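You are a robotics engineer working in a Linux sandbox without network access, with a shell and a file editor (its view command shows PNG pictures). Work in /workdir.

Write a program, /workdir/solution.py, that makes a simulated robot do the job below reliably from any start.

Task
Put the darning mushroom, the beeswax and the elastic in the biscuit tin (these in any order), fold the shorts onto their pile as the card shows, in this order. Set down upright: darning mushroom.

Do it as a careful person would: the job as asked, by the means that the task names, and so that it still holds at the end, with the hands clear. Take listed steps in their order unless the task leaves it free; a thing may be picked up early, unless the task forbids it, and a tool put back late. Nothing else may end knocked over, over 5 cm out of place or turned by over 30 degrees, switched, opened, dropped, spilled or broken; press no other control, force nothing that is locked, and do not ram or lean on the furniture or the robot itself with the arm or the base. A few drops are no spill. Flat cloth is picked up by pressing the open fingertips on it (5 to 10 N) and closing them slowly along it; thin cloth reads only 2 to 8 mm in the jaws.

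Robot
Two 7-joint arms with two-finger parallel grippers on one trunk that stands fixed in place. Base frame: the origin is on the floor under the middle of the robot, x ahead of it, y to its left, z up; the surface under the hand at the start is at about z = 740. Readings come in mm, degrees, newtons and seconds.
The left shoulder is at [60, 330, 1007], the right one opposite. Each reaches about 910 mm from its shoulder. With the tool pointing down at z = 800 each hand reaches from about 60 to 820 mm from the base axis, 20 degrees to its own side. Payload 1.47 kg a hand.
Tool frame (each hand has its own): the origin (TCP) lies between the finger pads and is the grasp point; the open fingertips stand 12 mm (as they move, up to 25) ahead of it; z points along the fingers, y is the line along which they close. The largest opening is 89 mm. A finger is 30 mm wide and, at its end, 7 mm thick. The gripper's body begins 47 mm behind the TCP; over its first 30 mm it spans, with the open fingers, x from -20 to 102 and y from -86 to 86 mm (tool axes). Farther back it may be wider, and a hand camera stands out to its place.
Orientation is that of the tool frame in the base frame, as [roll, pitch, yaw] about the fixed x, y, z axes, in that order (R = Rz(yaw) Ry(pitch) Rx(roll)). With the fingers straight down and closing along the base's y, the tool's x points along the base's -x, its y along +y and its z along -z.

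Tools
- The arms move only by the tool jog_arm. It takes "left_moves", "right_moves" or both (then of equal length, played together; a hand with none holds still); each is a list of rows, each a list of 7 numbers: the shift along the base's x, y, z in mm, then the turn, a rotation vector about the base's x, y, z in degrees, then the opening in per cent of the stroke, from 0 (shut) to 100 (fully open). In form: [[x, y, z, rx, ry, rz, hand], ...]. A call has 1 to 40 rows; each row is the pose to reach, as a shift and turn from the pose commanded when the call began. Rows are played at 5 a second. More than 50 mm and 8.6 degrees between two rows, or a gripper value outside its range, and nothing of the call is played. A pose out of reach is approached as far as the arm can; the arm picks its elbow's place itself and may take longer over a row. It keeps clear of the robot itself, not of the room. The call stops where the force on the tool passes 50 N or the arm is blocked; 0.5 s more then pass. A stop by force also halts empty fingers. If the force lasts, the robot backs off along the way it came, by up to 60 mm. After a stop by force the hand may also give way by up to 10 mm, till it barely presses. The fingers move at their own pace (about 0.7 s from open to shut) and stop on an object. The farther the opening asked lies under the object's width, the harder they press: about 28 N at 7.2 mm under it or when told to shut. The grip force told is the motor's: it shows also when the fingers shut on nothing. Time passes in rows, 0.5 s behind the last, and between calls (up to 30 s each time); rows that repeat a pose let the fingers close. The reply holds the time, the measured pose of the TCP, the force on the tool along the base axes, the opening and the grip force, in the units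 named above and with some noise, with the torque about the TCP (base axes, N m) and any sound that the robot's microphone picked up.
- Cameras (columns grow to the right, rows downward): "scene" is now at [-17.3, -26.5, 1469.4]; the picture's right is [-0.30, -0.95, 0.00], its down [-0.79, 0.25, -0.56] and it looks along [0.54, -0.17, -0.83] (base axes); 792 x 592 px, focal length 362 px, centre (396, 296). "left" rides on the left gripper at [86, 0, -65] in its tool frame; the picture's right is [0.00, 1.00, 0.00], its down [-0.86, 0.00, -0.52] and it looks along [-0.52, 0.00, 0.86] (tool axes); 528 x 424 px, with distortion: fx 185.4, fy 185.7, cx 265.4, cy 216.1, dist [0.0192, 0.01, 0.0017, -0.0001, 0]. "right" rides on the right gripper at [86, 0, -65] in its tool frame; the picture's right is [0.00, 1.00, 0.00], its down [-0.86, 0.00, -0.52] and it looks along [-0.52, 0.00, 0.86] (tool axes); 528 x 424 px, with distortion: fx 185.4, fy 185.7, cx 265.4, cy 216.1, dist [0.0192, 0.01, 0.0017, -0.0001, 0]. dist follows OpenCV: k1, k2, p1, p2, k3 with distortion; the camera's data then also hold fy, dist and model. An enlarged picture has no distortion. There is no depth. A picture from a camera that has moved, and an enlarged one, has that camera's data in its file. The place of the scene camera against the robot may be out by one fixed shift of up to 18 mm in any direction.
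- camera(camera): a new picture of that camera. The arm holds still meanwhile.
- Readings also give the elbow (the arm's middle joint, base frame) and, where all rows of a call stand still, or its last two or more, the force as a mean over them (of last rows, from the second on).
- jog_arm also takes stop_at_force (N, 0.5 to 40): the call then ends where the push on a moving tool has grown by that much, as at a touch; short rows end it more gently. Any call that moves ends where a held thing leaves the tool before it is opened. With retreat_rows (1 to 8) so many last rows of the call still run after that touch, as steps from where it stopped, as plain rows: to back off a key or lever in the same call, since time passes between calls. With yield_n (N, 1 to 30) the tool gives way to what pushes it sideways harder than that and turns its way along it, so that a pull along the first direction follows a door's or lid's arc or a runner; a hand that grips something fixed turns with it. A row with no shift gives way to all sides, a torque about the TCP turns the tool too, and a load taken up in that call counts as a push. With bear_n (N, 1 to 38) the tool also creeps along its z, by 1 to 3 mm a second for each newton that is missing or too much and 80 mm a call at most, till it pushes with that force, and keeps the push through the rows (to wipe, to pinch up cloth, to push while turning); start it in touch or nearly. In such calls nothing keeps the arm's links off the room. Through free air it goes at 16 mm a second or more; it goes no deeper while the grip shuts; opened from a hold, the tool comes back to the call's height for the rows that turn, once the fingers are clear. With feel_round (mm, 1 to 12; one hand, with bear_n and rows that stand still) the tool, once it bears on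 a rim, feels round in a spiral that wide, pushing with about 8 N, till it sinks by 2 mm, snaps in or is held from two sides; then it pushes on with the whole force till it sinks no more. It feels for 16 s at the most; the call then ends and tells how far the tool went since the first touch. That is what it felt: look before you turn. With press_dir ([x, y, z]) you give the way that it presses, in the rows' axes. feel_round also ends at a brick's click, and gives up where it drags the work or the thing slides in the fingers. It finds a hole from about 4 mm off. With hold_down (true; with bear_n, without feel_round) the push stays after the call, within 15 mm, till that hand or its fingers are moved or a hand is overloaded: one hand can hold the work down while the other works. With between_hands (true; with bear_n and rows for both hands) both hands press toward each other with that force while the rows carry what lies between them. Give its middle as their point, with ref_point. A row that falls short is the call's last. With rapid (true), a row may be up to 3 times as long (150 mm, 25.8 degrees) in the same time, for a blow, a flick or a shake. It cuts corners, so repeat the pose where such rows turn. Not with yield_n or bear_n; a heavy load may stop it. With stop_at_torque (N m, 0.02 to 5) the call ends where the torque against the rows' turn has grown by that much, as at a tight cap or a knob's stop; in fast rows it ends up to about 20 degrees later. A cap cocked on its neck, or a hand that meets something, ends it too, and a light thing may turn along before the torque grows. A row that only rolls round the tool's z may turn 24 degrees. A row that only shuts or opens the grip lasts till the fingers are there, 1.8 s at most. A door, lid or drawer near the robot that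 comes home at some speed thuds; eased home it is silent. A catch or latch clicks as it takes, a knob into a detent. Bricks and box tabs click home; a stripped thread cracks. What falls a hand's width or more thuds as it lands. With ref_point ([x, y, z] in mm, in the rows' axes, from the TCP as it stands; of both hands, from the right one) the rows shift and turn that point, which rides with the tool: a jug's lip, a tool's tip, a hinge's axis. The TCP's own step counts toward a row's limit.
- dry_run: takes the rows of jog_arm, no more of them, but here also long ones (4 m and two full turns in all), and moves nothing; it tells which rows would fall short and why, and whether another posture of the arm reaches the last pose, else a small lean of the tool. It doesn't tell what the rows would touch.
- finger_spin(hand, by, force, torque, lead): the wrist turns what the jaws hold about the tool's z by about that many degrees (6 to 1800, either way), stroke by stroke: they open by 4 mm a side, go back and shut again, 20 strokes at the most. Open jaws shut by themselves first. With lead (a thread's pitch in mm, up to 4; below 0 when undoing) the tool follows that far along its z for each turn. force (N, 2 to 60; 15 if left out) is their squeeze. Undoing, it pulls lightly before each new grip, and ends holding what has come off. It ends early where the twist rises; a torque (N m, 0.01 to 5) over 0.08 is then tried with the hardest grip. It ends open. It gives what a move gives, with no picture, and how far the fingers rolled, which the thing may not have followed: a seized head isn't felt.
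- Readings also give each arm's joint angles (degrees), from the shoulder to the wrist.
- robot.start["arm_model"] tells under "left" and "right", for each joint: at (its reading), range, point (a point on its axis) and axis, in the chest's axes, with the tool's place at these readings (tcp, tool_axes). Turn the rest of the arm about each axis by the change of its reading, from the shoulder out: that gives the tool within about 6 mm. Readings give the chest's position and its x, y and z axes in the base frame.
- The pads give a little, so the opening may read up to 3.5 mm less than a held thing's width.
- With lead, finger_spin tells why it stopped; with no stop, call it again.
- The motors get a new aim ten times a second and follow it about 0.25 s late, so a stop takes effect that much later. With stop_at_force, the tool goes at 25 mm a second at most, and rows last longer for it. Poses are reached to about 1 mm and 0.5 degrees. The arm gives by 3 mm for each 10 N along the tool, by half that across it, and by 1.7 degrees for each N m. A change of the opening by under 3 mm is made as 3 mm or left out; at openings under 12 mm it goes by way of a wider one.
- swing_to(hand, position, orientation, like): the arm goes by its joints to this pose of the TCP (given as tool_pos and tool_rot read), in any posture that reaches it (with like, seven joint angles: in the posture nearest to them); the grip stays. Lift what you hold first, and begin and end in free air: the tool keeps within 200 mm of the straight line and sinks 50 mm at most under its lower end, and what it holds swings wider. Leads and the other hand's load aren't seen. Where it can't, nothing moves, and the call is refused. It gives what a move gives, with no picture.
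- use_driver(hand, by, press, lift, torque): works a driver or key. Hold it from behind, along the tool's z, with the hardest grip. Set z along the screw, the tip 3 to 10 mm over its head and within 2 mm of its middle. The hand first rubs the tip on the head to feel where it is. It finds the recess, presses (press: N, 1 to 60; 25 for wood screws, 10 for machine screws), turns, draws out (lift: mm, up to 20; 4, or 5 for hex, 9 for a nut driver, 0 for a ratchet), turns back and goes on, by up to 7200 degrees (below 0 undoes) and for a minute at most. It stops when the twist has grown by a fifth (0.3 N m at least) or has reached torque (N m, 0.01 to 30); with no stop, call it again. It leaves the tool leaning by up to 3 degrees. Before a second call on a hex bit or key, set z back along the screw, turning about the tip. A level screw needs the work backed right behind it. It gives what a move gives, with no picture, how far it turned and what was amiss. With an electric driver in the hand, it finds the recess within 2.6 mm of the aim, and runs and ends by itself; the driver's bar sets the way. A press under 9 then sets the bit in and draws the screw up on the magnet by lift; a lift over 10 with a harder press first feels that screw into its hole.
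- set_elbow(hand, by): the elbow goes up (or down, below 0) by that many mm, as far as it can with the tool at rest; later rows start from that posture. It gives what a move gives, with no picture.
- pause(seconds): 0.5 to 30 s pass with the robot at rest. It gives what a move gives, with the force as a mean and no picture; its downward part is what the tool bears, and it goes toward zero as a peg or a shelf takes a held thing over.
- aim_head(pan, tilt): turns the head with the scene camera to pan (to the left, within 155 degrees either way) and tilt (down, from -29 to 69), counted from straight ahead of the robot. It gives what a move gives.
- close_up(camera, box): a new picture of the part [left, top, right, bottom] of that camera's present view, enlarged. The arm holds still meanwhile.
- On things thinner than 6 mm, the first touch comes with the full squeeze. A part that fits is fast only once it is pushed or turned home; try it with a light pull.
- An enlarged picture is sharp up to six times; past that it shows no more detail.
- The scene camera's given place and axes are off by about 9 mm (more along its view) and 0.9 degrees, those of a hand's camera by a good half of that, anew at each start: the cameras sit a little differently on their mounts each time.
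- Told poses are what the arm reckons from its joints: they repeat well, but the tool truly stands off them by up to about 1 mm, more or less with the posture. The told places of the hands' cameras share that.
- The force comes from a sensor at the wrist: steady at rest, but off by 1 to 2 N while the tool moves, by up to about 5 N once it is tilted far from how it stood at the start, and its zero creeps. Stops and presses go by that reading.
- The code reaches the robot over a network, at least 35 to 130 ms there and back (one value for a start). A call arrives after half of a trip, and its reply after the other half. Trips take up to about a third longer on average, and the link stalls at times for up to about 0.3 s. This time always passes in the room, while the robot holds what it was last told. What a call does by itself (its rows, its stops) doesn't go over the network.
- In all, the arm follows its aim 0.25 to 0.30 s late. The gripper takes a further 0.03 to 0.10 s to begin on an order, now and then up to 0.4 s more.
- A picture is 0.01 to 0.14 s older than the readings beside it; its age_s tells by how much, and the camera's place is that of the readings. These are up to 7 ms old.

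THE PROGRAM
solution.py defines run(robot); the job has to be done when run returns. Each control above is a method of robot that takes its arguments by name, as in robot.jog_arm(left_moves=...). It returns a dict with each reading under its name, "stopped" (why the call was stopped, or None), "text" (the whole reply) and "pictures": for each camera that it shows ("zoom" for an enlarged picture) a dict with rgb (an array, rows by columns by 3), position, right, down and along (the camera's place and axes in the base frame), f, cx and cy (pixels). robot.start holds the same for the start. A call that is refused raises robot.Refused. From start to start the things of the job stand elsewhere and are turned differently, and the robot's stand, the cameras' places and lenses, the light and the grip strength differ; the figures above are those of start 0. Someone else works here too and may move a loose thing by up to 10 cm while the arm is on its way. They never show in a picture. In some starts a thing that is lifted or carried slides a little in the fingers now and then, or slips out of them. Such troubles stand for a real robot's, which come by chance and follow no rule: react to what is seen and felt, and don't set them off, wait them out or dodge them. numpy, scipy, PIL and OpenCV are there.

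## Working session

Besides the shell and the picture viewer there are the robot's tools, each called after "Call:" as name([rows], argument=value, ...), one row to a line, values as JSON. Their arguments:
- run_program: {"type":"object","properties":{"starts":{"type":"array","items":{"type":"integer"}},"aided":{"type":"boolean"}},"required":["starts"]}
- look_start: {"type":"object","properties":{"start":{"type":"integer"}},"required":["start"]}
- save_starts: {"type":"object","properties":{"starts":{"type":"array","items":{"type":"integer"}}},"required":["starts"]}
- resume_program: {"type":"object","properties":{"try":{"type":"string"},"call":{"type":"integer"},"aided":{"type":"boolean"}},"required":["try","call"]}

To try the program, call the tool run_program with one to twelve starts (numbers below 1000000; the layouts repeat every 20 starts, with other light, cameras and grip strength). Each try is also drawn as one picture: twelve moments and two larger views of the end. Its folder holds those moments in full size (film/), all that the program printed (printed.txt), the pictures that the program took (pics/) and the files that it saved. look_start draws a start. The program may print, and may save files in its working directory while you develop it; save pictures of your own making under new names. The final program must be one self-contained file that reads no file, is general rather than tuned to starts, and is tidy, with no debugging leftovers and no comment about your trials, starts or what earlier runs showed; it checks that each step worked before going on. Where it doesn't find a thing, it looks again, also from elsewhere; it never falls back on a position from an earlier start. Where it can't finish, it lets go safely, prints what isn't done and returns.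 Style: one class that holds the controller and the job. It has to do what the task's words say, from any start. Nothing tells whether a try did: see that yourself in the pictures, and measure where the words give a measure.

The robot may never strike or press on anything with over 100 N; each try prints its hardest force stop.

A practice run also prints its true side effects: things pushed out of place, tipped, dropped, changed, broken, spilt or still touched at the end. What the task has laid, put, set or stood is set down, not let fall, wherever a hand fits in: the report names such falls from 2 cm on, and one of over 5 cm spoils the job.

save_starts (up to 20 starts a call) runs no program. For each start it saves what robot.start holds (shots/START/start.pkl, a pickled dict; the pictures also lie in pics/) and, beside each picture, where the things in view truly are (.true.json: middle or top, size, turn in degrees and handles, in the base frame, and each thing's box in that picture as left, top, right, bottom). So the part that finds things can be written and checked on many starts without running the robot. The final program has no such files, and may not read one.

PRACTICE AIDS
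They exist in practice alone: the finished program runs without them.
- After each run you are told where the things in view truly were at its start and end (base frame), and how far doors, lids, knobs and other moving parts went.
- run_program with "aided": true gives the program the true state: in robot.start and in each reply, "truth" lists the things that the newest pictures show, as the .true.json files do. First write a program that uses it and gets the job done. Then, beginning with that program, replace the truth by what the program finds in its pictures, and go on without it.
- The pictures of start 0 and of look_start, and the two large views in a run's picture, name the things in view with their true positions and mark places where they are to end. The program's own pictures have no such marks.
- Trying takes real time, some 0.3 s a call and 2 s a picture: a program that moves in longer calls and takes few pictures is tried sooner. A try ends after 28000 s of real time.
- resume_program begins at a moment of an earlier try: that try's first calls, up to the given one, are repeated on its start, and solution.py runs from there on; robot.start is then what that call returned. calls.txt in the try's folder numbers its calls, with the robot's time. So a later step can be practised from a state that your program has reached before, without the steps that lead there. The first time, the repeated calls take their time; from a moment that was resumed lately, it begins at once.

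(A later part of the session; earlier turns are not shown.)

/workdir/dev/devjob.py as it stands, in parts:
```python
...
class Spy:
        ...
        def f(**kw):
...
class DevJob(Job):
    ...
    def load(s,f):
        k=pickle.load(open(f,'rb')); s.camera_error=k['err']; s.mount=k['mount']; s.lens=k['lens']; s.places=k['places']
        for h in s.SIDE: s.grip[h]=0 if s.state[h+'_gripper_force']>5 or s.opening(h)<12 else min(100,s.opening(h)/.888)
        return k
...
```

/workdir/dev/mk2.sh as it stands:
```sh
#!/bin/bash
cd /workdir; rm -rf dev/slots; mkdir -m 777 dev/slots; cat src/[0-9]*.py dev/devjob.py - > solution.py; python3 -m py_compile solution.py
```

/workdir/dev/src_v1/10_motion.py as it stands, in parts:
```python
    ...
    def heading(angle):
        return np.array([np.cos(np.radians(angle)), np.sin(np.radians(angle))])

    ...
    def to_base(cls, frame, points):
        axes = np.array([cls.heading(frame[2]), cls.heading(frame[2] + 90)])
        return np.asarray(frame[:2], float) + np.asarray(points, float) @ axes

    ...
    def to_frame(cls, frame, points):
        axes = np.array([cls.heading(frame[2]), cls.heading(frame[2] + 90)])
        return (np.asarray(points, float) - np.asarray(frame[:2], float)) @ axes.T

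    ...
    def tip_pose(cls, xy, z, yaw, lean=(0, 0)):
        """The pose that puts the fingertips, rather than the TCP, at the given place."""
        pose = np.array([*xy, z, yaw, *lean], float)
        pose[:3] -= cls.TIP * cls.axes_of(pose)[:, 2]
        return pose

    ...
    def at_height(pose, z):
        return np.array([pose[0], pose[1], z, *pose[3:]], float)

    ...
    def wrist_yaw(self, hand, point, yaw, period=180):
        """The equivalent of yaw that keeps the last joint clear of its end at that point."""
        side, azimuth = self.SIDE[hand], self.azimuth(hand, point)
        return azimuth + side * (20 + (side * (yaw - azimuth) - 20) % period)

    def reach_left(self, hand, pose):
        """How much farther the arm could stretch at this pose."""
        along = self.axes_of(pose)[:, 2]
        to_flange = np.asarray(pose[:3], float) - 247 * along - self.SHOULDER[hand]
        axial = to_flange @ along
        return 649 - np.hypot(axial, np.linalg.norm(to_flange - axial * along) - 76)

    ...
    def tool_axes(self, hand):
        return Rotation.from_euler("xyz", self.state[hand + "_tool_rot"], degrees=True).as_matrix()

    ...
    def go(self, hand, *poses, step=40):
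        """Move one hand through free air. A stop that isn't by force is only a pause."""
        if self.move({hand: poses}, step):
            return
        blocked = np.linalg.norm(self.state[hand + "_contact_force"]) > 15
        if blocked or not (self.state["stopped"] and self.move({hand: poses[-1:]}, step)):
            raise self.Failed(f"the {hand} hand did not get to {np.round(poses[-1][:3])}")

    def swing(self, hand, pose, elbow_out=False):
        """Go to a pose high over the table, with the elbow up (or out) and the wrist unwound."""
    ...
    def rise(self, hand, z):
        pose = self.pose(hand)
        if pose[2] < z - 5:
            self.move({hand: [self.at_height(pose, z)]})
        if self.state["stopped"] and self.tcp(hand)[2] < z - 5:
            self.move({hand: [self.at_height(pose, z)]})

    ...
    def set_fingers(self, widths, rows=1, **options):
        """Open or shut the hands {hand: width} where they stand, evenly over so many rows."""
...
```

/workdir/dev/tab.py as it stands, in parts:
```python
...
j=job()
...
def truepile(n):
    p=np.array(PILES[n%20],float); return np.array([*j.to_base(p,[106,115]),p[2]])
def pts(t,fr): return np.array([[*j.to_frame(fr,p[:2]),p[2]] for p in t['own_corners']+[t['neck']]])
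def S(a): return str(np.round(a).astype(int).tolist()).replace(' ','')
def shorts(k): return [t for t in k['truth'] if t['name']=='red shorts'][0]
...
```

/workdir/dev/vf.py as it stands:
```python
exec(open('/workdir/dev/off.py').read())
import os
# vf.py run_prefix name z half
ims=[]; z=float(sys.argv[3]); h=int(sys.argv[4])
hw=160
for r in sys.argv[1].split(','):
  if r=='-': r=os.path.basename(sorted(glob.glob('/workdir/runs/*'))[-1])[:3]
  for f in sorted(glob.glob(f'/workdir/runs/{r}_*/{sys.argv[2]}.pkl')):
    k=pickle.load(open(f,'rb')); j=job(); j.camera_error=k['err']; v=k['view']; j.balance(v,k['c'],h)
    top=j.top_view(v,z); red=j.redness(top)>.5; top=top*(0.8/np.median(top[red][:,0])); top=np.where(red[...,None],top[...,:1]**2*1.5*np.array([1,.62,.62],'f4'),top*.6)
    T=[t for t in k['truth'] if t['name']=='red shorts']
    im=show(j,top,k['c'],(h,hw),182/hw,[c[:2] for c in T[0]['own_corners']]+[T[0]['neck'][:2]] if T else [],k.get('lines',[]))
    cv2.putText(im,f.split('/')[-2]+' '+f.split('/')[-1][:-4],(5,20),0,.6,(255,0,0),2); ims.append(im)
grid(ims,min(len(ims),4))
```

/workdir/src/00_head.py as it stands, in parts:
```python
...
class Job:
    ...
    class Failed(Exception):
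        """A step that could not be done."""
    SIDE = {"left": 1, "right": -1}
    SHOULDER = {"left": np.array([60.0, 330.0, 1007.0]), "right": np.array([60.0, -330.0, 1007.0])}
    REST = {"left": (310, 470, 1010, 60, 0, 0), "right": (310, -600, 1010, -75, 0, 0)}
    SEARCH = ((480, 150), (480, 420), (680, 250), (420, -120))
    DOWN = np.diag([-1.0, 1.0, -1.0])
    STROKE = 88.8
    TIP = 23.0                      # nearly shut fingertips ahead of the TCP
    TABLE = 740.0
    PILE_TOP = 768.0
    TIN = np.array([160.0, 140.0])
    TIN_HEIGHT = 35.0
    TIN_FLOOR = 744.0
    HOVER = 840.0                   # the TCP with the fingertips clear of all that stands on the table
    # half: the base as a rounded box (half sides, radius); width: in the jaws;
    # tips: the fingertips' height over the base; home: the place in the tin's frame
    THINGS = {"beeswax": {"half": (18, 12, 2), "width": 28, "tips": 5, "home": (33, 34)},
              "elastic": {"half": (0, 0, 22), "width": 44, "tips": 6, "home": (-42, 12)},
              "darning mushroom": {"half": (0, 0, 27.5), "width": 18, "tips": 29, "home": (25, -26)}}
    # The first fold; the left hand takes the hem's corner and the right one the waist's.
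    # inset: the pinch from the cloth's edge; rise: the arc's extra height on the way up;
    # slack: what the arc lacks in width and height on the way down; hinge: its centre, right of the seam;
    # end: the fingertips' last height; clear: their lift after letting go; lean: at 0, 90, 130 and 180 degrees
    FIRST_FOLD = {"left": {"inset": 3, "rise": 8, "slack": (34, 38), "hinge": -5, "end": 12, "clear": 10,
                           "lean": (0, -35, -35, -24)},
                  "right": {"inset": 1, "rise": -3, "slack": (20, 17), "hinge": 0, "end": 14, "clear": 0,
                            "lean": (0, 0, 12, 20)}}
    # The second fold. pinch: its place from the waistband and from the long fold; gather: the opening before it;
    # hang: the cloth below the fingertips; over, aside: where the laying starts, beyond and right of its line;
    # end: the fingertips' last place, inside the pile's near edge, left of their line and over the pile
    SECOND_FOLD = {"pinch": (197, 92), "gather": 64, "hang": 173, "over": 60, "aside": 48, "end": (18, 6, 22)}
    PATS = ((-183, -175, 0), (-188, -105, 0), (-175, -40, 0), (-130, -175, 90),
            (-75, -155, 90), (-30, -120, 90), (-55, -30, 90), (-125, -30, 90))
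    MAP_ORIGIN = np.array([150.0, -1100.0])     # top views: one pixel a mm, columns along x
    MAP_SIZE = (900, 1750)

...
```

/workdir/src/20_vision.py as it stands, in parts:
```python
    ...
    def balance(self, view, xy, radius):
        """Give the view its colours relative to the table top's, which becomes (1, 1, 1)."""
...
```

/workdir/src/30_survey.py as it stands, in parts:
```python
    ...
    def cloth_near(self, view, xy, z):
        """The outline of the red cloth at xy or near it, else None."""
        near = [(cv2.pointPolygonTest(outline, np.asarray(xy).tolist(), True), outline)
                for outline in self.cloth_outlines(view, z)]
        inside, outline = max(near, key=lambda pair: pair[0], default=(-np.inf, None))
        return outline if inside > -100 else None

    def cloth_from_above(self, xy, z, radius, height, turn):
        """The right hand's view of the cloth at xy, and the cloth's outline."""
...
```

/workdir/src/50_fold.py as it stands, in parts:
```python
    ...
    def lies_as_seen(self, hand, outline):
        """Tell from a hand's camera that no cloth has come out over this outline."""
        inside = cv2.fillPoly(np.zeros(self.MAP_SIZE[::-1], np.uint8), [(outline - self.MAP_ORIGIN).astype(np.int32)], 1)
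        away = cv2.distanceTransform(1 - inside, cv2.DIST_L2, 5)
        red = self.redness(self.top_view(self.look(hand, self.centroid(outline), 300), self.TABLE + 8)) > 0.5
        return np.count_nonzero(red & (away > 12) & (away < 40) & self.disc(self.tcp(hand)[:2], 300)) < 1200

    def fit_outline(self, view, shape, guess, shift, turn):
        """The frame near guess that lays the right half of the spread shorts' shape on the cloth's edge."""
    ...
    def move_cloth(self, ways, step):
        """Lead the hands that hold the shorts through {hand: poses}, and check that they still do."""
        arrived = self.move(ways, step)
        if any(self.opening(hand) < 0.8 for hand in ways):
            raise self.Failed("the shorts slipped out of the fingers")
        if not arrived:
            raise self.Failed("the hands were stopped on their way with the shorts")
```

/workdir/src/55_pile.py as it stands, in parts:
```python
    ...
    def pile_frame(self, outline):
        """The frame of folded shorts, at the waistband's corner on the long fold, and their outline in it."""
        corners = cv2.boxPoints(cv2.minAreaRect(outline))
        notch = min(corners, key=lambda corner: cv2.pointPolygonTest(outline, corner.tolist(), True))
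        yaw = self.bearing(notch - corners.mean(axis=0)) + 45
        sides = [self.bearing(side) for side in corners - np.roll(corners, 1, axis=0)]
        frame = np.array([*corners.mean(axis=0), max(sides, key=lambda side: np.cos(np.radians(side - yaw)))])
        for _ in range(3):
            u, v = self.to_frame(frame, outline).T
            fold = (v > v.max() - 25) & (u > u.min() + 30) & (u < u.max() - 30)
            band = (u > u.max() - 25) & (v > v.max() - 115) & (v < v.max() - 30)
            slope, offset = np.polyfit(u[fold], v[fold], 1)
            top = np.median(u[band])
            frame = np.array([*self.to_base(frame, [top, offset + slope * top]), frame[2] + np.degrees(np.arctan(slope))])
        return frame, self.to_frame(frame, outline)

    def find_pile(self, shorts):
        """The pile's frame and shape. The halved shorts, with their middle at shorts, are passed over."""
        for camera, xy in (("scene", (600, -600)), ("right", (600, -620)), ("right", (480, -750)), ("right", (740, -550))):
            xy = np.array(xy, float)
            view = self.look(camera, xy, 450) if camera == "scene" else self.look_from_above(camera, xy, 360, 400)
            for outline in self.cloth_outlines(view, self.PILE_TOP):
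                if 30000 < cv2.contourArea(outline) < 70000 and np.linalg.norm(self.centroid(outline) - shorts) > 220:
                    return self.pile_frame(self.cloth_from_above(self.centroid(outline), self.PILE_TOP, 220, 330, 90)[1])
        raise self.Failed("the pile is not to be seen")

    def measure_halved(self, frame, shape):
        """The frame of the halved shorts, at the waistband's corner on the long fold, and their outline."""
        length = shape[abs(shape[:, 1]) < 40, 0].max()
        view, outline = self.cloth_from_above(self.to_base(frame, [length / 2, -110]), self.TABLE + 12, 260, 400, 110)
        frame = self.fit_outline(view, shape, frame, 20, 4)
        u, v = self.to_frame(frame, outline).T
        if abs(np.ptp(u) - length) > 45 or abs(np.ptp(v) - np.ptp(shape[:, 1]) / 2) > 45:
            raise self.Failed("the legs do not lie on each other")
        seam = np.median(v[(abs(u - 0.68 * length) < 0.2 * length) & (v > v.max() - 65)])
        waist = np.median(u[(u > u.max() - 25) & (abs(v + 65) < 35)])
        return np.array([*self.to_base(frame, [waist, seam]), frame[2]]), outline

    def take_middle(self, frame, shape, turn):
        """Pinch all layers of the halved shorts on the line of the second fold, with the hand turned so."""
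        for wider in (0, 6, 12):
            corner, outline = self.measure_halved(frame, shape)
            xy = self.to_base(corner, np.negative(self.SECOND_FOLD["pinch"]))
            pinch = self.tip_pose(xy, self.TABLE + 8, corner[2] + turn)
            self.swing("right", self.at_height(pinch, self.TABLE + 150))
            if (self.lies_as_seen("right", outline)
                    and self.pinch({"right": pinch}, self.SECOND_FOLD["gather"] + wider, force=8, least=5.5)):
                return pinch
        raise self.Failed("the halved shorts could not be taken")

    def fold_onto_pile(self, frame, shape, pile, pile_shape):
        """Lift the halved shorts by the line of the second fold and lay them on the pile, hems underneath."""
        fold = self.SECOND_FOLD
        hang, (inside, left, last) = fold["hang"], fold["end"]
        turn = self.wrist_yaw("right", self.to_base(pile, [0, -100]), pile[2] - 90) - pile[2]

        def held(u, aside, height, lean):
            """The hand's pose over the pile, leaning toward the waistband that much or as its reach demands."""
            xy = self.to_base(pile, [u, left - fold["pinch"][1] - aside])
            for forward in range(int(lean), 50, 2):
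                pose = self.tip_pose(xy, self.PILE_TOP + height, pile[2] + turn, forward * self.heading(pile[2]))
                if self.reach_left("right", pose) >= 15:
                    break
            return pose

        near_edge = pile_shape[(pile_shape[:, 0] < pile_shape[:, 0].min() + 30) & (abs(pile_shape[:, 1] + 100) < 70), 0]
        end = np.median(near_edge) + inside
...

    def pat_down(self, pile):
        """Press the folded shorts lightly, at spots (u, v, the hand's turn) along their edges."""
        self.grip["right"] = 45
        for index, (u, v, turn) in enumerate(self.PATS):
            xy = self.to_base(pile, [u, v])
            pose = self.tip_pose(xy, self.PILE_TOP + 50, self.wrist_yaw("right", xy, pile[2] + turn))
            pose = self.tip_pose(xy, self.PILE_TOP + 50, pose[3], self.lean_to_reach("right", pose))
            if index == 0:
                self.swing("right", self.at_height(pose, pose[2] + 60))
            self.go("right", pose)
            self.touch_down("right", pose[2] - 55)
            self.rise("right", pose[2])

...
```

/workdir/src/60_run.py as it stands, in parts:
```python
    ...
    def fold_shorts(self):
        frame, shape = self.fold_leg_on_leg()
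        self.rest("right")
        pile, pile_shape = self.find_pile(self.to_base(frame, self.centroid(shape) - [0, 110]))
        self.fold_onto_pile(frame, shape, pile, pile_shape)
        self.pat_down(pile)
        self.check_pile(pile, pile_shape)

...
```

```bash
cd /workdir && rm -rf dev/src_v2 && cp -r src dev/src_v2 && python3 - <<'E'
import re
p='src/55_pile.py'; s=open(p).read()
old=s[s.index("        for _ in range(3):\n            u, v = self.to_frame(frame, outline).T\n            fold"):s.index("    def find_pile")]
new='''        for _ in range(3):
            u, v = self.to_frame(frame, outline).T
            fold = (v > v.max() - 25) & (u > u.min() + 30) & (u < u.max() - 30)
            frame[2] += np.degrees(np.arctan(np.polyfit(u[fold], v[fold], 1)[0]))
        shape = self.to_frame(frame, outline)
        frame[:2] = self.to_base(frame, (shape.min(axis=0) + shape.max(axis=0) + self.FOLDED) / 2)
        return frame, self.to_frame(frame, outline)

'''
s=s.replace(old,new)
old=s[s.index("    def measure_halved"):s.index("    def pat_down")]
new='''    def measure_halved(self, frame, shape):
        """The frame of the halved shorts at the place where they are to be taken, and their outline."""
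        length = shape[abs(shape[:, 1]) < 40, 0].max()
        view, outline = self.cloth_from_above(self.to_base(frame, [length / 2, -110]), self.TABLE + 12, 260, 400, 110)
        frame = self.fit_outline(view, shape, frame, 20, 4)
        u, v = self.to_frame(frame, outline).T
        if abs(np.ptp(u) - length) > 45 or abs(np.ptp(v) - np.ptp(shape[:, 1]) / 2) > 45:
            raise self.Failed("the legs do not lie on each other")
        seam = np.median(v[(abs(u - 0.68 * length) < 0.2 * length) & (v > v.max() - 65)])
        waist = np.median(u[(u > u.max() - 25) & (abs(v + 65) < 35)])
        hem = np.median(u[(u < u.min() + 25) & (abs(v + 130) < 70)])
        place = np.array([waist, seam]) - (waist - hem) * np.array(self.SECOND_FOLD["pinch"])
        return np.array([*self.to_base(frame, place), frame[2]]), outline

    def take_middle(self, frame, shape, turn):
        """Pinch all layers of the halved shorts on the line of the second fold, with the hand turned so."""
        for wider in (0, 4, 8):
            place, outline = self.measure_halved(frame, shape)
            pinch = self.tip_pose(place[:2], self.TABLE + 8, place[2] + turn)
            self.swing("right", self.at_height(pinch, self.TABLE + 150))
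            if (self.lies_as_seen("right", outline)
                    and self.pinch({"right": pinch}, self.SECOND_FOLD["gather"] + wider, force=8, least=5.5)):
                return pinch
        raise self.Failed("the halved shorts could not be taken")

    def fold_onto_pile(self, frame, shape, pile):
        """Lift the halved shorts by the line of the second fold and lay them on the pile, hems underneath.

        The laying starts beyond the pile and to the right, so that the hanging legs are drawn out flat.
        """
        hang, (end_u, end_v, last) = self.SECOND_FOLD["hang"], self.SECOND_FOLD["end"]
        turn = self.wrist_yaw("right", self.to_base(pile, [0, -100]), pile[2] - 90) - pile[2]

        def held(u, aside, height, lean):
            """The hand's pose over the pile, leaning toward the waistband that much or as its reach demands."""
            xy = self.to_base(pile, [u, end_v - aside])
            for forward in range(int(lean), 50, 2):
                pose = self.tip_pose(xy, self.PILE_TOP + height, pile[2] + turn, forward * self.heading(pile[2]))
                if self.reach_left("right", pose) >= 15:
                    break
            return pose

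        for over in range(60, -1, -5):
            lean = np.hypot(*held(over, 45, hang + 45, 0)[4:])
            if lean < 42:
                break
        aside, span = 32 + lean * over / 90, min(over - end_u, hang + 20)
        arc = [held(over - span * np.sin(np.radians(angle)), aside * (1 - angle / 90),
                    max(hang * np.cos(np.radians(angle)), last), np.interp(angle, [0, 60], [0, 42]))
               for angle in range(0, 91, 10)]
        pinch = self.take_middle(frame, shape, turn)
        self.move_cloth({"right": [self.at_height(pinch, self.PILE_TOP + hang + 60)]}, step=20)
        self.move_cloth({"right": [held(over, aside, hang + 45, 0)]}, step=25)
        self.state = self.robot.pause(seconds=2)
        self.move_cloth({"right": arc + [held(end_u, 0, last, 42)]}, step=15)
        self.set_fingers({"right": 25}, rows=3)
        back = self.pose("right") - np.append(45 * self.tool_axes("right")[:, 2], np.zeros(3))
        self.go("right", back, self.at_height(back, back[2] + 60), step=20)
        self.rise("right", self.PILE_TOP + 130)

'''
s=s.replace(old,new); open(p,'w').write(s)
p='src/60_run.py'; s=open(p).read()
s=s.replace("self.fold_onto_pile(frame, shape, pile, pile_shape)","self.fold_onto_pile(frame, shape, pile)"); open(p,'w').write(s)
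p='src/00_head.py'; s=open(p).read()
old=s[s.index("    # The second fold. pinch"):s.index("    PATS =")]
new='''    # The second fold. pinch: its place from the waistband and from the long fold, in lengths of the shorts;
    # gather: the opening before it; hang: the cloth below the fingertips; end: their last place on the pile
    SECOND_FOLD = {"pinch": (0.552, 0.258), "gather": 80, "hang": 166, "end": (-183, -84, 22)}
'''
s=s.replace(old,new).replace("    PILE_TOP = 768.0\n","    PILE_TOP = 768.0\n    FOLDED = np.array([210.0, 222.0])\n"); open(p,'w').write(s)
E
cat > dev/t1.py <<'E'
exec(open('/workdir/dev/tab.py').read().split("if __name__")[0])
for d in sorted(glob.glob('/workdir/runs/039_*')):
    n=int(d.split('start')[1]); tp=truepile(n); k=pickle.load(open(d+'/fp.pkl','rb'))
    o=j.to_base(k['pile'],k['ps']).astype('f4'); f,sh=j.pile_frame(o)
    k1=pickle.load(open(d+'/f1.pkl','rb')); j.camera_error=k1['err']; v=k1['view']; j.balance(v,k1['c'],260)
    j.cloth_from_above=lambda xy,z,*a:(v,j.cloth_near(v,xy,z))
    pl,o=j.measure_halved(k1['frame'],k1['shape'])
    print(n,S([*j.to_frame(tp,f[:2]),f[2]-tp[2]]),'old',S(j.to_frame(tp,k['pile'][:2])),'pinch',S(j.to_frame(k1['corner'],pl[:2])),'true',S(pts(shorts(k1),pl)[:,:2]))
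E
python3 dev/t1.py
```

```text
350 [0,1,0] old [3,5] pinch [-201,-94] true [[-163,-135],[-163,-141],[199,-43],[192,-33],[197,99]]
360 [0,0,0] old [-1,1] pinch [-198,-92] true [[-162,-128],[-167,-136],[198,-44],[192,-41],[198,100]]
362 [-4,1,0] old [-4,2] pinch [-197,-92] true [[-158,-138],[-163,-139],[199,-41],[196,-36],[197,100]]
365 [-2,2,1] old [-4,2] pinch [-196,-92] true [[-159,-130],[-170,-128],[196,-47],[194,-40],[202,94]]
366 [-1,1,0] old [-2,1] pinch [-197,-92] true [[-162,-135],[-168,-132],[196,-45],[193,-40],[200,94]]
369 [-2,1,1] old [-3,1] pinch [-196,-92] true [[-159,-131],[-165,-138],[198,-44],[192,-28],[198,98]]
370 [0,0,0] old [4,5] pinch [-202,-94] true [[-159,-136],[-163,-141],[199,-42],[197,-38],[196,99]]
371 [-2,2,1] old [-2,3] pinch [-196,-91] true [[-160,-133],[-164,-142],[199,-48],[194,-38],[198,96]]
375 [0,0,0] old [-2,-1] pinch [-196,-91] true [[-161,-132],[-165,-133],[199,-41],[195,-40],[200,97]]
377 [0,2,1] old [-2,1] pinch [-196,-91] true [[-160,-134],[-169,-132],[195,-46],[197,-43],[197,98]]
379 [1,0,0] old [1,2] pinch [-199,-93] true [[-159,-138],[-165,-130],[200,-41],[197,-43],[202,93]]
382 [-4,3,1] old [-6,2] pinch [-196,-92] true [[-155,-137],[-165,-136],[199,-44],[194,-36],[200,98]]
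```

```bash
cd /workdir && echo "STEREO=False" | dev/mk2.sh
```

```text
(no output)
```

Call:
run_program(starts=[302,310,319,317,305,309,301,303,306,308,316,350], aided=true)

```text
start 302: the program ran to its end; ended at 262 s after 139 calls; force stops 0; side effects: none; picture: runs/050_start302/film.png
truly, at the start (base frame, mm): darning mushroom middle [488.0, 239.0, 768.0], turned 158.0 degrees; biscuit tin top [695.0, 105.0, 744.0], turned -90.0 degrees; beeswax middle [434.0, -74.0, 750.0], turned -160.0 degrees; elastic middle [474.0, 158.0, 753.0], turned 10.0 degrees; red shorts middle [659.0, -280.0, 743.0], its own corners (two of the hem, then the upper outer ends) [[478.0, -40.0, 748.0], [478.0, -520.0, 748.0], [842.0, -428.0, 748.0], [841.0, -136.0, 752.0]], the middle of its top edge [842.0, -280.0, 742.0], 100% lying open; biscuit tin middle [695.0, 105.0, 757.0], turned -90.0 degrees
truly, at the end (base frame, mm): darning mushroom middle [674.0, 122.0, 772.0], turned -80.0 degrees; biscuit tin top [695.0, 105.0, 744.0], turned -90.0 degrees; beeswax middle [663.0, 71.0, 754.0], turned -90.0 degrees; elastic middle [733.0, 96.0, 756.0], turned 142.0 degrees; red shorts middle [716.0, -693.0, 783.0], its own corners (two of the hem, then the upper outer ends) [[748.0, -726.0, 772.0], [754.0, -786.0, 772.0], [810.0, -767.0, 775.0], [803.0, -768.0, 795.0]], the middle of its top edge [856.0, -644.0, 787.0], 29% lying open
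P6.7/6.7 1.9/3.3 1.9/3.3 P8.1 8.1 8.1 8.1 ext [-223. -218.] [9. 8.] top 803.0 [[-82,-120,772],[-61,-177,772],[-12,-145,775],[-18,-148,795],[3,-15,787]]
Done: the things are in the tin and the shorts lie folded on their pile.

start 310: the program ran to its end; ended at 251 s after 138 calls; force stops 0; side effects: none; picture: runs/050_start310/film.png
truly, at the start (base frame, mm): darning mushroom middle [455.0, 72.0, 768.0], turned 166.0 degrees; biscuit tin top [645.0, 55.0, 744.0], turned -90.0 degrees; beeswax middle [415.0, 178.0, 750.0], turned -81.0 degrees; elastic middle [482.0, -42.0, 753.0], turned -82.0 degrees; red shorts middle [609.0, -330.0, 743.0], its own corners (two of the hem, then the upper outer ends) [[428.0, -90.0, 748.0], [428.0, -570.0, 748.0], [792.0, -478.0, 748.0], [791.0, -186.0, 752.0]], the middle of its top edge [792.0, -330.0, 742.0], 100% lying open; biscuit tin middle [645.0, 55.0, 757.0], turned -90.0 degrees
truly, at the end (base frame, mm): darning mushroom middle [674.0, 30.0, 772.0], turned 129.0 degrees; biscuit tin top [645.0, 55.0, 744.0], turned -90.0 degrees; beeswax middle [676.0, 89.0, 754.0], turned -90.0 degrees; elastic middle [606.0, 65.0, 756.0], turned -131.0 degrees; red shorts middle [614.0, -703.0, 782.0], its own corners (two of the hem, then the upper outer ends) [[689.0, -804.0, 771.0], [698.0, -819.0, 772.0], [721.0, -733.0, 774.0], [710.0, -734.0, 796.0]], the middle of its top edge [709.0, -594.0, 784.0], 30% lying open; folded red shorts middle [624.0, -723.0, 763.0], turned -88.0 degrees; folded red shorts middle [610.0, -737.0, 747.0], turned -91.0 degrees
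P3.2/6.0 2.4/4.0 2.4/2.8 P11.2 10.4 7.6 7.6 ext [-213. -219.] [-1. 11.] top 802.0 [[-45,-197,771],[-36,-212,772],[-10,-128,774],[-21,-128,796],[-16,11,784]]
Done: the things are in the tin and the shorts lie folded on their pile.

start 319: the program ran to its end; ended at 283 s after 158 calls; force stops 0; side effects: none; picture: runs/050_start319/film.png
truly, at the start (base frame, mm): darning mushroom middle [497.0, 266.0, 768.0], turned -176.0 degrees; biscuit tin top [645.0, 255.0, 744.0], turned -90.0 degrees; beeswax middle [542.0, 137.0, 750.0], turned -46.0 degrees; elastic middle [414.0, 146.0, 753.0], turned 134.0 degrees; red shorts middle [609.0, -130.0, 743.0], its own corners (two of the hem, then the upper outer ends) [[428.0, 110.0, 748.0], [428.0, -370.0, 748.0], [792.0, -278.0, 748.0], [791.0, 14.0, 752.0]], the middle of its top edge [792.0, -130.0, 742.0], 100% lying open; biscuit tin middle [645.0, 255.0, 757.0], turned -90.0 degrees
truly, at the end (base frame, mm): darning mushroom middle [665.0, 231.0, 772.0], turned -57.0 degrees; biscuit tin top [645.0, 255.0, 744.0], turned -90.0 degrees; beeswax middle [675.0, 288.0, 754.0], turned -90.0 degrees; elastic middle [603.0, 267.0, 756.0], turned -117.0 degrees; red shorts middle [597.0, -518.0, 781.0], its own corners (two of the hem, then the upper outer ends) [[687.0, -599.0, 772.0], [702.0, -603.0, 779.0], [720.0, -511.0, 774.0], [707.0, -507.0, 798.0]], the middle of its top edge [661.0, -381.0, 782.0], 31% lying open; folded red shorts middle [614.0, -535.0, 763.0], turned -65.0 degrees; folded red shorts middle [596.0, -538.0, 747.0], turned -68.0 degrees
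21 miss beeswax; 27 miss beeswax; 33 miss beeswax; P3.2/3.2 2.5/3.2 2.5/3.2 P8.0 8.0 8.0 7.6 ext [-215. -218.] [-0.  7.] top 803.0 [[-67,-204,772],[-55,-214,779],[0,-139,774],[-9,-130,798],[3,3,782]]
Done: the things are in the tin and the shorts lie folded on their pile.

start 317: the program ran to its end; ended at 256 s after 140 calls; force stops 0; side effects: none; picture: runs/050_start317/film.png
truly, at the start (base frame, mm): darning mushroom middle [492.0, 324.0, 768.0], turned 0.0 degrees; biscuit tin top [545.0, 155.0, 744.0], turned -90.0 degrees; beeswax middle [368.0, 285.0, 750.0], turned 178.0 degrees; elastic middle [356.0, 171.0, 753.0], turned 140.0 degrees; red shorts middle [509.0, -230.0, 743.0], its own corners (two of the hem, then the upper outer ends) [[328.0, 10.0, 748.0], [328.0, -470.0, 748.0], [692.0, -378.0, 748.0], [691.0, -86.0, 752.0]], the middle of its top edge [692.0, -230.0, 742.0], 100% lying open; biscuit tin middle [545.0, 155.0, 757.0], turned -90.0 degrees; card middle [800.0, -105.0, 873.0], turned -89.0 degrees
truly, at the end (base frame, mm): darning mushroom middle [514.0, 180.0, 772.0], turned 112.0 degrees; biscuit tin top [545.0, 155.0, 744.0], turned -90.0 degrees; beeswax middle [513.0, 123.0, 754.0], turned 89.0 degrees; elastic middle [583.0, 142.0, 756.0], turned -81.0 degrees; red shorts middle [470.0, -630.0, 781.0], its own corners (two of the hem, then the upper outer ends) [[577.0, -700.0, 772.0], [596.0, -691.0, 775.0], [582.0, -615.0, 774.0], [582.0, -616.0, 789.0]], the middle of its top edge [518.0, -491.0, 782.0], 32% lying open; folded red shorts middle [491.0, -645.0, 763.0], turned -61.0 degrees; folded red shorts middle [471.0, -646.0, 747.0], turned -63.0 degrees
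P6.9/6.4 2.4/6.4 2.4/6.4 P8.4 8.0 8.0 7.6 ext [-216. -220.] [-2.  9.] top 802.0 [[-59,-205,772],[-38,-206,775],[-12,-134,774],[-13,-134,789],[-6,5,782]]
Done: the things are in the tin and the shorts lie folded on their pile.

start 305: the program ran to its end; ended at 250 s after 139 calls; force stops 0; side effects: none; picture: runs/050_start305/film.png
truly, at the start (base frame, mm): darning mushroom middle [507.0, 342.0, 768.0], turned -57.0 degrees; biscuit tin top [695.0, 205.0, 744.0], turned -90.0 degrees; beeswax middle [524.0, 81.0, 750.0], turned 165.0 degrees; elastic middle [502.0, 194.0, 753.0], turned 90.0 degrees; red shorts middle [659.0, -180.0, 743.0], its own corners (two of the hem, then the upper outer ends) [[478.0, 60.0, 747.0], [478.0, -420.0, 748.0], [842.0, -328.0, 748.0], [841.0, -36.0, 751.0]], the middle of its top edge [842.0, -180.0, 742.0], 100% lying open
truly, at the end (base frame, mm): darning mushroom middle [667.0, 229.0, 772.0], turned 51.0 degrees; biscuit tin top [695.0, 205.0, 744.0], turned -90.0 degrees; beeswax middle [670.0, 173.0, 754.0], turned 180.0 degrees; elastic middle [735.0, 193.0, 756.0], turned -144.0 degrees; red shorts middle [680.0, -559.0, 782.0], its own corners (two of the hem, then the upper outer ends) [[721.0, -642.0, 772.0], [730.0, -684.0, 776.0], [788.0, -613.0, 774.0], [781.0, -602.0, 797.0]], the middle of its top edge [799.0, -471.0, 781.0], 30% lying open; folded red shorts middle [684.0, -580.0, 763.0], turned -97.0 degrees
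P7.1/6.8 2.4/3.6 2.4/3.6 P7.7 7.7 7.1 7.1 ext [-216. -219.] [-1.  7.] top 805.0 [[-62,-171,772],[-48,-212,776],[1,-135,774],[-6,-125,797],[-3,6,781]]
Done: the things are in the tin and the shorts lie folded on their pile.

start 309: the program ran to its end; ended at 273 s after 145 calls; force stops 0; side effects: none; picture: runs/050_start309/film.png
truly, at the start (base frame, mm): darning mushroom middle [548.0, 212.0, 768.0], turned 148.0 degrees; biscuit tin top [695.0, 155.0, 744.0], turned -90.0 degrees; beeswax middle [496.0, 59.0, 750.0], turned -169.0 degrees; elastic middle [500.0, 123.0, 753.0], turned -38.0 degrees; red shorts middle [659.0, -230.0, 743.0], its own corners (two of the hem, then the upper outer ends) [[478.0, 10.0, 748.0], [478.0, -470.0, 748.0], [842.0, -378.0, 748.0], [841.0, -86.0, 752.0]], the middle of its top edge [842.0, -230.0, 742.0], 100% lying open; biscuit tin middle [695.0, 155.0, 757.0], turned -90.0 degrees
truly, at the end (base frame, mm): darning mushroom middle [716.0, 131.0, 772.0], turned -76.0 degrees; biscuit tin top [695.0, 155.0, 744.0], turned -90.0 degrees; beeswax middle [719.0, 189.0, 754.0], turned -180.0 degrees; elastic middle [653.0, 167.0, 756.0], turned 98.0 degrees; red shorts middle [678.0, -625.0, 783.0], its own corners (two of the hem, then the upper outer ends) [[743.0, -674.0, 772.0], [756.0, -716.0, 771.0], [792.0, -665.0, 775.0], [782.0, -654.0, 797.0]], the middle of its top edge [780.0, -519.0, 777.0], 29% lying open; folded red shorts middle [684.0, -640.0, 763.0], turned -86.0 degrees
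56 miss darning mushroom; P6.4/6.4 2.4/2.8 2.4/2.8 P8.0 8.0 7.6 7.6 ext [-211. -217.] [-1. -3.] top 803.0 [[-50,-153,772],[-41,-196,771],[0,-149,775],[-9,-137,797],[0,-2,777]]
Done: the things are in the tin and the shorts lie folded on their pile.

start 301: the program ran to its end; ended at 253 s after 139 calls; force stops 0; side effects: none; picture: runs/050_start301/film.png
truly, at the start (base frame, mm): darning mushroom middle [408.0, 166.0, 768.0], turned 1.0 degrees; biscuit tin top [529.0, 319.0, 744.0], turned 142.0 degrees; beeswax middle [580.0, 140.0, 750.0], turned 11.0 degrees; elastic middle [369.0, 298.0, 753.0], turned -14.0 degrees; red shorts middle [559.0, -130.0, 743.0], its own corners (two of the hem, then the upper outer ends) [[378.0, 110.0, 748.0], [378.0, -370.0, 748.0], [742.0, -278.0, 748.0], [741.0, 14.0, 752.0]], the middle of its top edge [742.0, -130.0, 742.0], 100% lying open
truly, at the end (base frame, mm): darning mushroom middle [567.0, 319.0, 772.0], turned 9.0 degrees; biscuit tin top [529.0, 319.0, 744.0], turned 142.0 degrees; beeswax middle [524.0, 361.0, 754.0], turned 142.0 degrees; elastic middle [494.0, 295.0, 756.0], turned -27.0 degrees; red shorts middle [590.0, -514.0, 782.0], its own corners (two of the hem, then the upper outer ends) [[632.0, -586.0, 772.0], [662.0, -610.0, 772.0], [706.0, -543.0, 775.0], [698.0, -543.0, 792.0]], the middle of its top edge [691.0, -406.0, 784.0], 30% lying open; biscuit tin middle [529.0, 319.0, 757.0], turned 142.0 degrees; folded red shorts middle [602.0, -535.0, 763.0], turned -85.0 degrees; folded red shorts middle [589.0, -548.0, 747.0], turned -88.0 degrees
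P2.9/6.4 2.4/5.9 2.4/5.9 P8.8 7.7 7.7 7.7 ext [-211. -215.] [-3.  3.] top 801.0 [[-81,-168,772],[-53,-195,772],[-3,-133,775],[-11,-132,792],[-5,4,784]]
Done: the things are in the tin and the shorts lie folded on their pile.

start 303: the program ran to its end; ended at 255 s after 139 calls; force stops 0; side effects: none; picture: runs/050_start303/film.png
truly, at the start (base frame, mm): darning mushroom middle [308.0, 150.0, 768.0], turned 117.0 degrees; biscuit tin top [476.0, 252.0, 744.0], turned -118.0 degrees; beeswax middle [521.0, 90.0, 750.0], turned -172.0 degrees; elastic middle [309.0, 258.0, 753.0], turned 146.0 degrees; red shorts middle [509.0, -180.0, 743.0], its own corners (two of the hem, then the upper outer ends) [[328.0, 60.0, 748.0], [328.0, -420.0, 748.0], [692.0, -328.0, 748.0], [691.0, -36.0, 752.0]], the middle of its top edge [692.0, -180.0, 742.0], 100% lying open; biscuit tin middle [476.0, 252.0, 757.0], turned -118.0 degrees; card middle [845.0, -212.0, 873.0], turned -88.0 degrees
truly, at the end (base frame, mm): darning mushroom middle [466.0, 290.0, 772.0], turned -127.0 degrees; biscuit tin top [476.0, 252.0, 744.0], turned -118.0 degrees; beeswax middle [436.0, 239.0, 754.0], turned -118.0 degrees; elastic middle [506.0, 223.0, 756.0], turned -116.0 degrees; red shorts middle [512.0, -574.0, 781.0], its own corners (two of the hem, then the upper outer ends) [[557.0, -678.0, 772.0], [557.0, -704.0, 775.0], [617.0, -630.0, 775.0], [614.0, -632.0, 785.0]], the middle of its top edge [637.0, -489.0, 781.0], 30% lying open; folded red shorts middle [521.0, -597.0, 763.0], turned -98.0 degrees; folded red shorts middle [507.0, -598.0, 747.0], turned -100.0 degrees; biscuit tin middle [476.0, 252.0, 757.0], turned -118.0 degrees
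P5.9/6.6 2.3/5.5 2.3/5.5 P8.2 8.2 8.2 8.2 ext [-214. -218.] [-2.  4.] top 801.0 [[-59,-190,772],[-56,-216,775],[-6,-135,775],[-8,-137,785],[-4,7,781]]
Done: the things are in the tin and the shorts lie folded on their pile.

start 306: the program ran to its end; ended at 255 s after 139 calls; force stops 0; side effects: none; picture: runs/050_start306/film.png
truly, at the start (base frame, mm): darning mushroom middle [517.0, 390.0, 768.0], turned -48.0 degrees; biscuit tin top [645.0, 255.0, 744.0], turned -90.0 degrees; beeswax middle [467.0, 310.0, 750.0], turned 94.0 degrees; elastic middle [464.0, 183.0, 753.0], turned -50.0 degrees; red shorts middle [609.0, -130.0, 743.0], its own corners (two of the hem, then the upper outer ends) [[428.0, 110.0, 748.0], [428.0, -370.0, 748.0], [792.0, -278.0, 748.0], [791.0, 14.0, 752.0]], the middle of its top edge [792.0, -130.0, 742.0], 100% lying open; biscuit tin middle [645.0, 255.0, 757.0], turned -90.0 degrees
truly, at the end (base frame, mm): darning mushroom middle [649.0, 228.0, 772.0], turned 54.0 degrees; biscuit tin top [645.0, 255.0, 744.0], turned -90.0 degrees; beeswax middle [679.0, 287.0, 754.0], turned 90.0 degrees; elastic middle [604.0, 266.0, 756.0], turned 80.0 degrees; red shorts middle [664.0, -525.0, 782.0], its own corners (two of the hem, then the upper outer ends) [[683.0, -648.0, 772.0], [688.0, -666.0, 773.0], [744.0, -603.0, 774.0], [732.0, -599.0, 798.0]], the middle of its top edge [795.0, -473.0, 784.0], 30% lying open; folded red shorts middle [662.0, -549.0, 763.0], turned -114.0 degrees; folded red shorts middle [655.0, -536.0, 747.0], turned -117.0 degrees
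P6.3/5.7 2.4/2.7 2.4/2.7 P10.5 8.7 8.4 8.1 ext [-212. -217.] [-2.  6.] top 801.0 [[-46,-198,772],[-35,-213,773],[-9,-133,774],[-21,-134,798],[-14,6,784]]
Done: the things are in the tin and the shorts lie folded on their pile.

start 308: the program ran to its end; ended at 247 s after 140 calls; force stops 0; side effects: none; picture: runs/050_start308/film.png
truly, at the start (base frame, mm): darning mushroom middle [416.0, 80.0, 768.0], turned -116.0 degrees; biscuit tin top [595.0, 105.0, 744.0], turned -90.0 degrees; beeswax middle [556.0, 234.0, 750.0], turned 142.0 degrees; elastic middle [344.0, -22.0, 753.0], turned 81.0 degrees; red shorts middle [559.0, -280.0, 743.0], its own corners (two of the hem, then the upper outer ends) [[378.0, -40.0, 748.0], [378.0, -520.0, 748.0], [742.0, -428.0, 748.0], [741.0, -136.0, 752.0]], the middle of its top edge [742.0, -280.0, 742.0], 100% lying open; biscuit tin middle [595.0, 105.0, 757.0], turned -90.0 degrees
truly, at the end (base frame, mm): darning mushroom middle [622.0, 81.0, 772.0], turned -150.0 degrees; biscuit tin top [595.0, 105.0, 744.0], turned -90.0 degrees; beeswax middle [625.0, 139.0, 754.0], turned 90.0 degrees; elastic middle [557.0, 118.0, 756.0], turned 62.0 degrees; red shorts middle [461.0, -642.0, 780.0], its own corners (two of the hem, then the upper outer ends) [[527.0, -747.0, 772.0], [537.0, -755.0, 779.0], [575.0, -670.0, 775.0], [573.0, -673.0, 785.0]], the middle of its top edge [564.0, -530.0, 783.0], 31% lying open; folded red shorts middle [473.0, -659.0, 763.0], turned -85.0 degrees; folded red shorts middle [460.0, -672.0, 747.0], turned -88.0 degrees
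P2.7/6.0 2.4/3.3 2.4/3.3 P8.1 8.1 8.1 7.5 ext [-214. -218.] [-2.  3.] top 799.0 [[-62,-207,772],[-52,-216,779],[-6,-135,775],[-9,-138,785],[-3,4,783]]
Done: the things are in the tin and the shorts lie folded on their pile.

start 316: the program ran to its end; ended at 253 s after 140 calls; force stops 0; side effects: none; picture: runs/050_start316/film.png
truly, at the start (base frame, mm): darning mushroom middle [483.0, 184.0, 768.0], turned 49.0 degrees; biscuit tin top [645.0, 155.0, 744.0], turned -90.0 degrees; beeswax middle [524.0, 303.0, 750.0], turned -92.0 degrees; elastic middle [397.0, 1.0, 753.0], turned -173.0 degrees; red shorts middle [609.0, -230.0, 743.0], its own corners (two of the hem, then the upper outer ends) [[428.0, 10.0, 748.0], [428.0, -470.0, 748.0], [792.0, -378.0, 748.0], [791.0, -86.0, 752.0]], the middle of its top edge [792.0, -230.0, 742.0], 100% lying open; biscuit tin middle [645.0, 155.0, 757.0], turned -90.0 degrees; card middle [948.0, -135.0, 873.0], turned -86.0 degrees
truly, at the end (base frame, mm): darning mushroom middle [622.0, 178.0, 772.0], turned 178.0 degrees; biscuit tin top [645.0, 155.0, 744.0], turned -90.0 degrees; beeswax middle [615.0, 120.0, 754.0], turned -90.0 degrees; elastic middle [687.0, 143.0, 756.0], turned 1.0 degrees; red shorts middle [627.0, -614.0, 782.0], its own corners (two of the hem, then the upper outer ends) [[706.0, -658.0, 772.0], [730.0, -705.0, 771.0], [744.0, -617.0, 774.0], [739.0, -623.0, 793.0]], the middle of its top edge [702.0, -487.0, 783.0], 30% lying open; folded red shorts middle [640.0, -630.0, 763.0], turned -72.0 degrees; folded red shorts middle [624.0, -636.0, 747.0], turned -74.0 degrees
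P5.7/6.5 2.4/2.7 2.4/2.7 P9.2 7.6 7.6 7.6 ext [-215. -218.] [-1.  1.] top 800.0 [[-54,-165,772],[-47,-217,771],[-5,-138,774],[-12,-142,793],[-3,-2,783]]
Done: the things are in the tin and the shorts lie folded on their pile.

start 350: the program ran to its end; ended at 251 s after 140 calls; force stops 0; side effects: none; picture: runs/050_start350/film.png
truly, at the start (base frame, mm): darning mushroom middle [455.0, 72.0, 768.0], turned 166.0 degrees; biscuit tin top [645.0, 55.0, 744.0], turned -90.0 degrees; beeswax middle [415.0, 178.0, 750.0], turned -81.0 degrees; elastic middle [482.0, -42.0, 753.0], turned -82.0 degrees; red shorts middle [609.0, -330.0, 743.0], its own corners (two of the hem, then the upper outer ends) [[428.0, -90.0, 748.0], [428.0, -570.0, 748.0], [792.0, -478.0, 748.0], [791.0, -186.0, 752.0]], the middle of its top edge [792.0, -330.0, 742.0], 100% lying open; biscuit tin middle [645.0, 55.0, 757.0], turned -90.0 degrees
truly, at the end (base frame, mm): darning mushroom middle [623.0, 79.0, 772.0], turned 129.0 degrees; biscuit tin top [645.0, 55.0, 744.0], turned -90.0 degrees; beeswax middle [613.0, 22.0, 754.0], turned -90.0 degrees; elastic middle [686.0, 42.0, 756.0], turned -135.0 degrees; red shorts middle [615.0, -709.0, 783.0], its own corners (two of the hem, then the upper outer ends) [[681.0, -779.0, 772.0], [686.0, -827.0, 770.0], [729.0, -744.0, 774.0], [719.0, -745.0, 793.0]], the middle of its top edge [720.0, -607.0, 785.0], 30% lying open; folded red shorts middle [624.0, -723.0, 763.0], turned -88.0 degrees; folded red shorts middle [610.0, -737.0, 747.0], turned -91.0 degrees
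P1.9/6.0 1.9/5.3 1.9/3.6 P8.9 7.2 7.2 7.7 ext [-220. -218.] [-0.  2.] top 809.0 [[-53,-173,772],[-50,-221,770],[-3,-140,774],[-13,-140,793],[-7,-2,785]]
Done: the things are in the tin and the shorts lie folded on their pile.
```

```bash
cd /workdir && python3 dev/vf.py 050 f3 785 160; python3 dev/tab.py 050
```

```text
301 pile err [-1,1,1] f1neck [195,98] lift [[-34,-78,-150],[0,-73,-163],[1,-41,-182],[29,-28,-163],[40,75,-174]] end [[-81,-168],[-53,-195],[-6,6]]
302 pile err [-1,0,0] f1neck [198,96] lift [[-80,-55,-144],[-60,-82,-150],[29,-38,-174],[53,-44,-158],[33,77,-177]] end [[-83,-121],[-63,-177],[2,-15]]
303 pile err [-2,1,1] f1neck [199,100] lift [[-49,-86,-145],[-5,-108,-152],[8,-45,-174],[30,-45,-167],[32,83,-175]] end [[-59,-190],[-55,-216],[-6,8]]
305 pile err [-2,0,1] f1neck [201,96] lift [[-47,-86,-145],[-18,-80,-161],[-2,-45,-186],[35,-23,-168],[32,77,-179]] end [[-63,-172],[-49,-213],[-6,7]]
306 pile err [0,2,0] f1neck [197,96] lift [[-40,-84,-157],[-12,-70,-175],[-7,-52,-173],[23,-29,-158],[32,71,-172]] end [[-47,-197],[-35,-211],[-15,9]]
308 pile err [0,1,1] f1neck [196,101] lift [[-31,-93,-149],[1,-86,-160],[-1,-47,-176],[24,-53,-165],[38,71,-178]] end [[-60,-207],[-51,-216],[-4,6]]
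309 pile err [-2,2,1] f1neck [197,99] lift [[-34,-87,-148],[-10,-74,-168],[4,-48,-187],[37,-30,-167],[45,78,-175]] end [[-50,-153],[-39,-196],[-2,-1]]
310 pile err [0,0,0] f1neck [194,100] lift [[-44,-77,-155],[-13,-67,-177],[-15,-40,-174],[16,-21,-159],[33,84,-165]] end [[-44,-198],[-35,-214],[-17,11]]
316 pile err [0,4,1] f1neck [198,95] lift [[-38,-95,-147],[-7,-85,-163],[-2,-43,-181],[23,-43,-166],[52,66,-174]] end [[-52,-162],[-44,-214],[-3,2]]
317 pile err [-1,1,1] f1neck [200,96] lift [[-36,-94,-144],[-2,-79,-170],[-9,-45,-171],[20,-46,-165],[31,77,-175]] end [[-57,-205],[-36,-206],[-8,7]]
319 pile err [-1,2,0] f1neck [204,94] lift [[-32,-88,-146],[-8,-73,-162],[-1,-42,-185],[37,-28,-164],[37,78,-179]] end [[-67,-204],[-55,-214],[2,5]]
350 pile err [1,1,0] f1neck [196,95] lift [[-19,-82,-154],[14,-77,-162],[-2,-45,-181],[32,-28,-162],[46,64,-174]] end [[-51,-173],[-48,-221],[-6,-2]]
```

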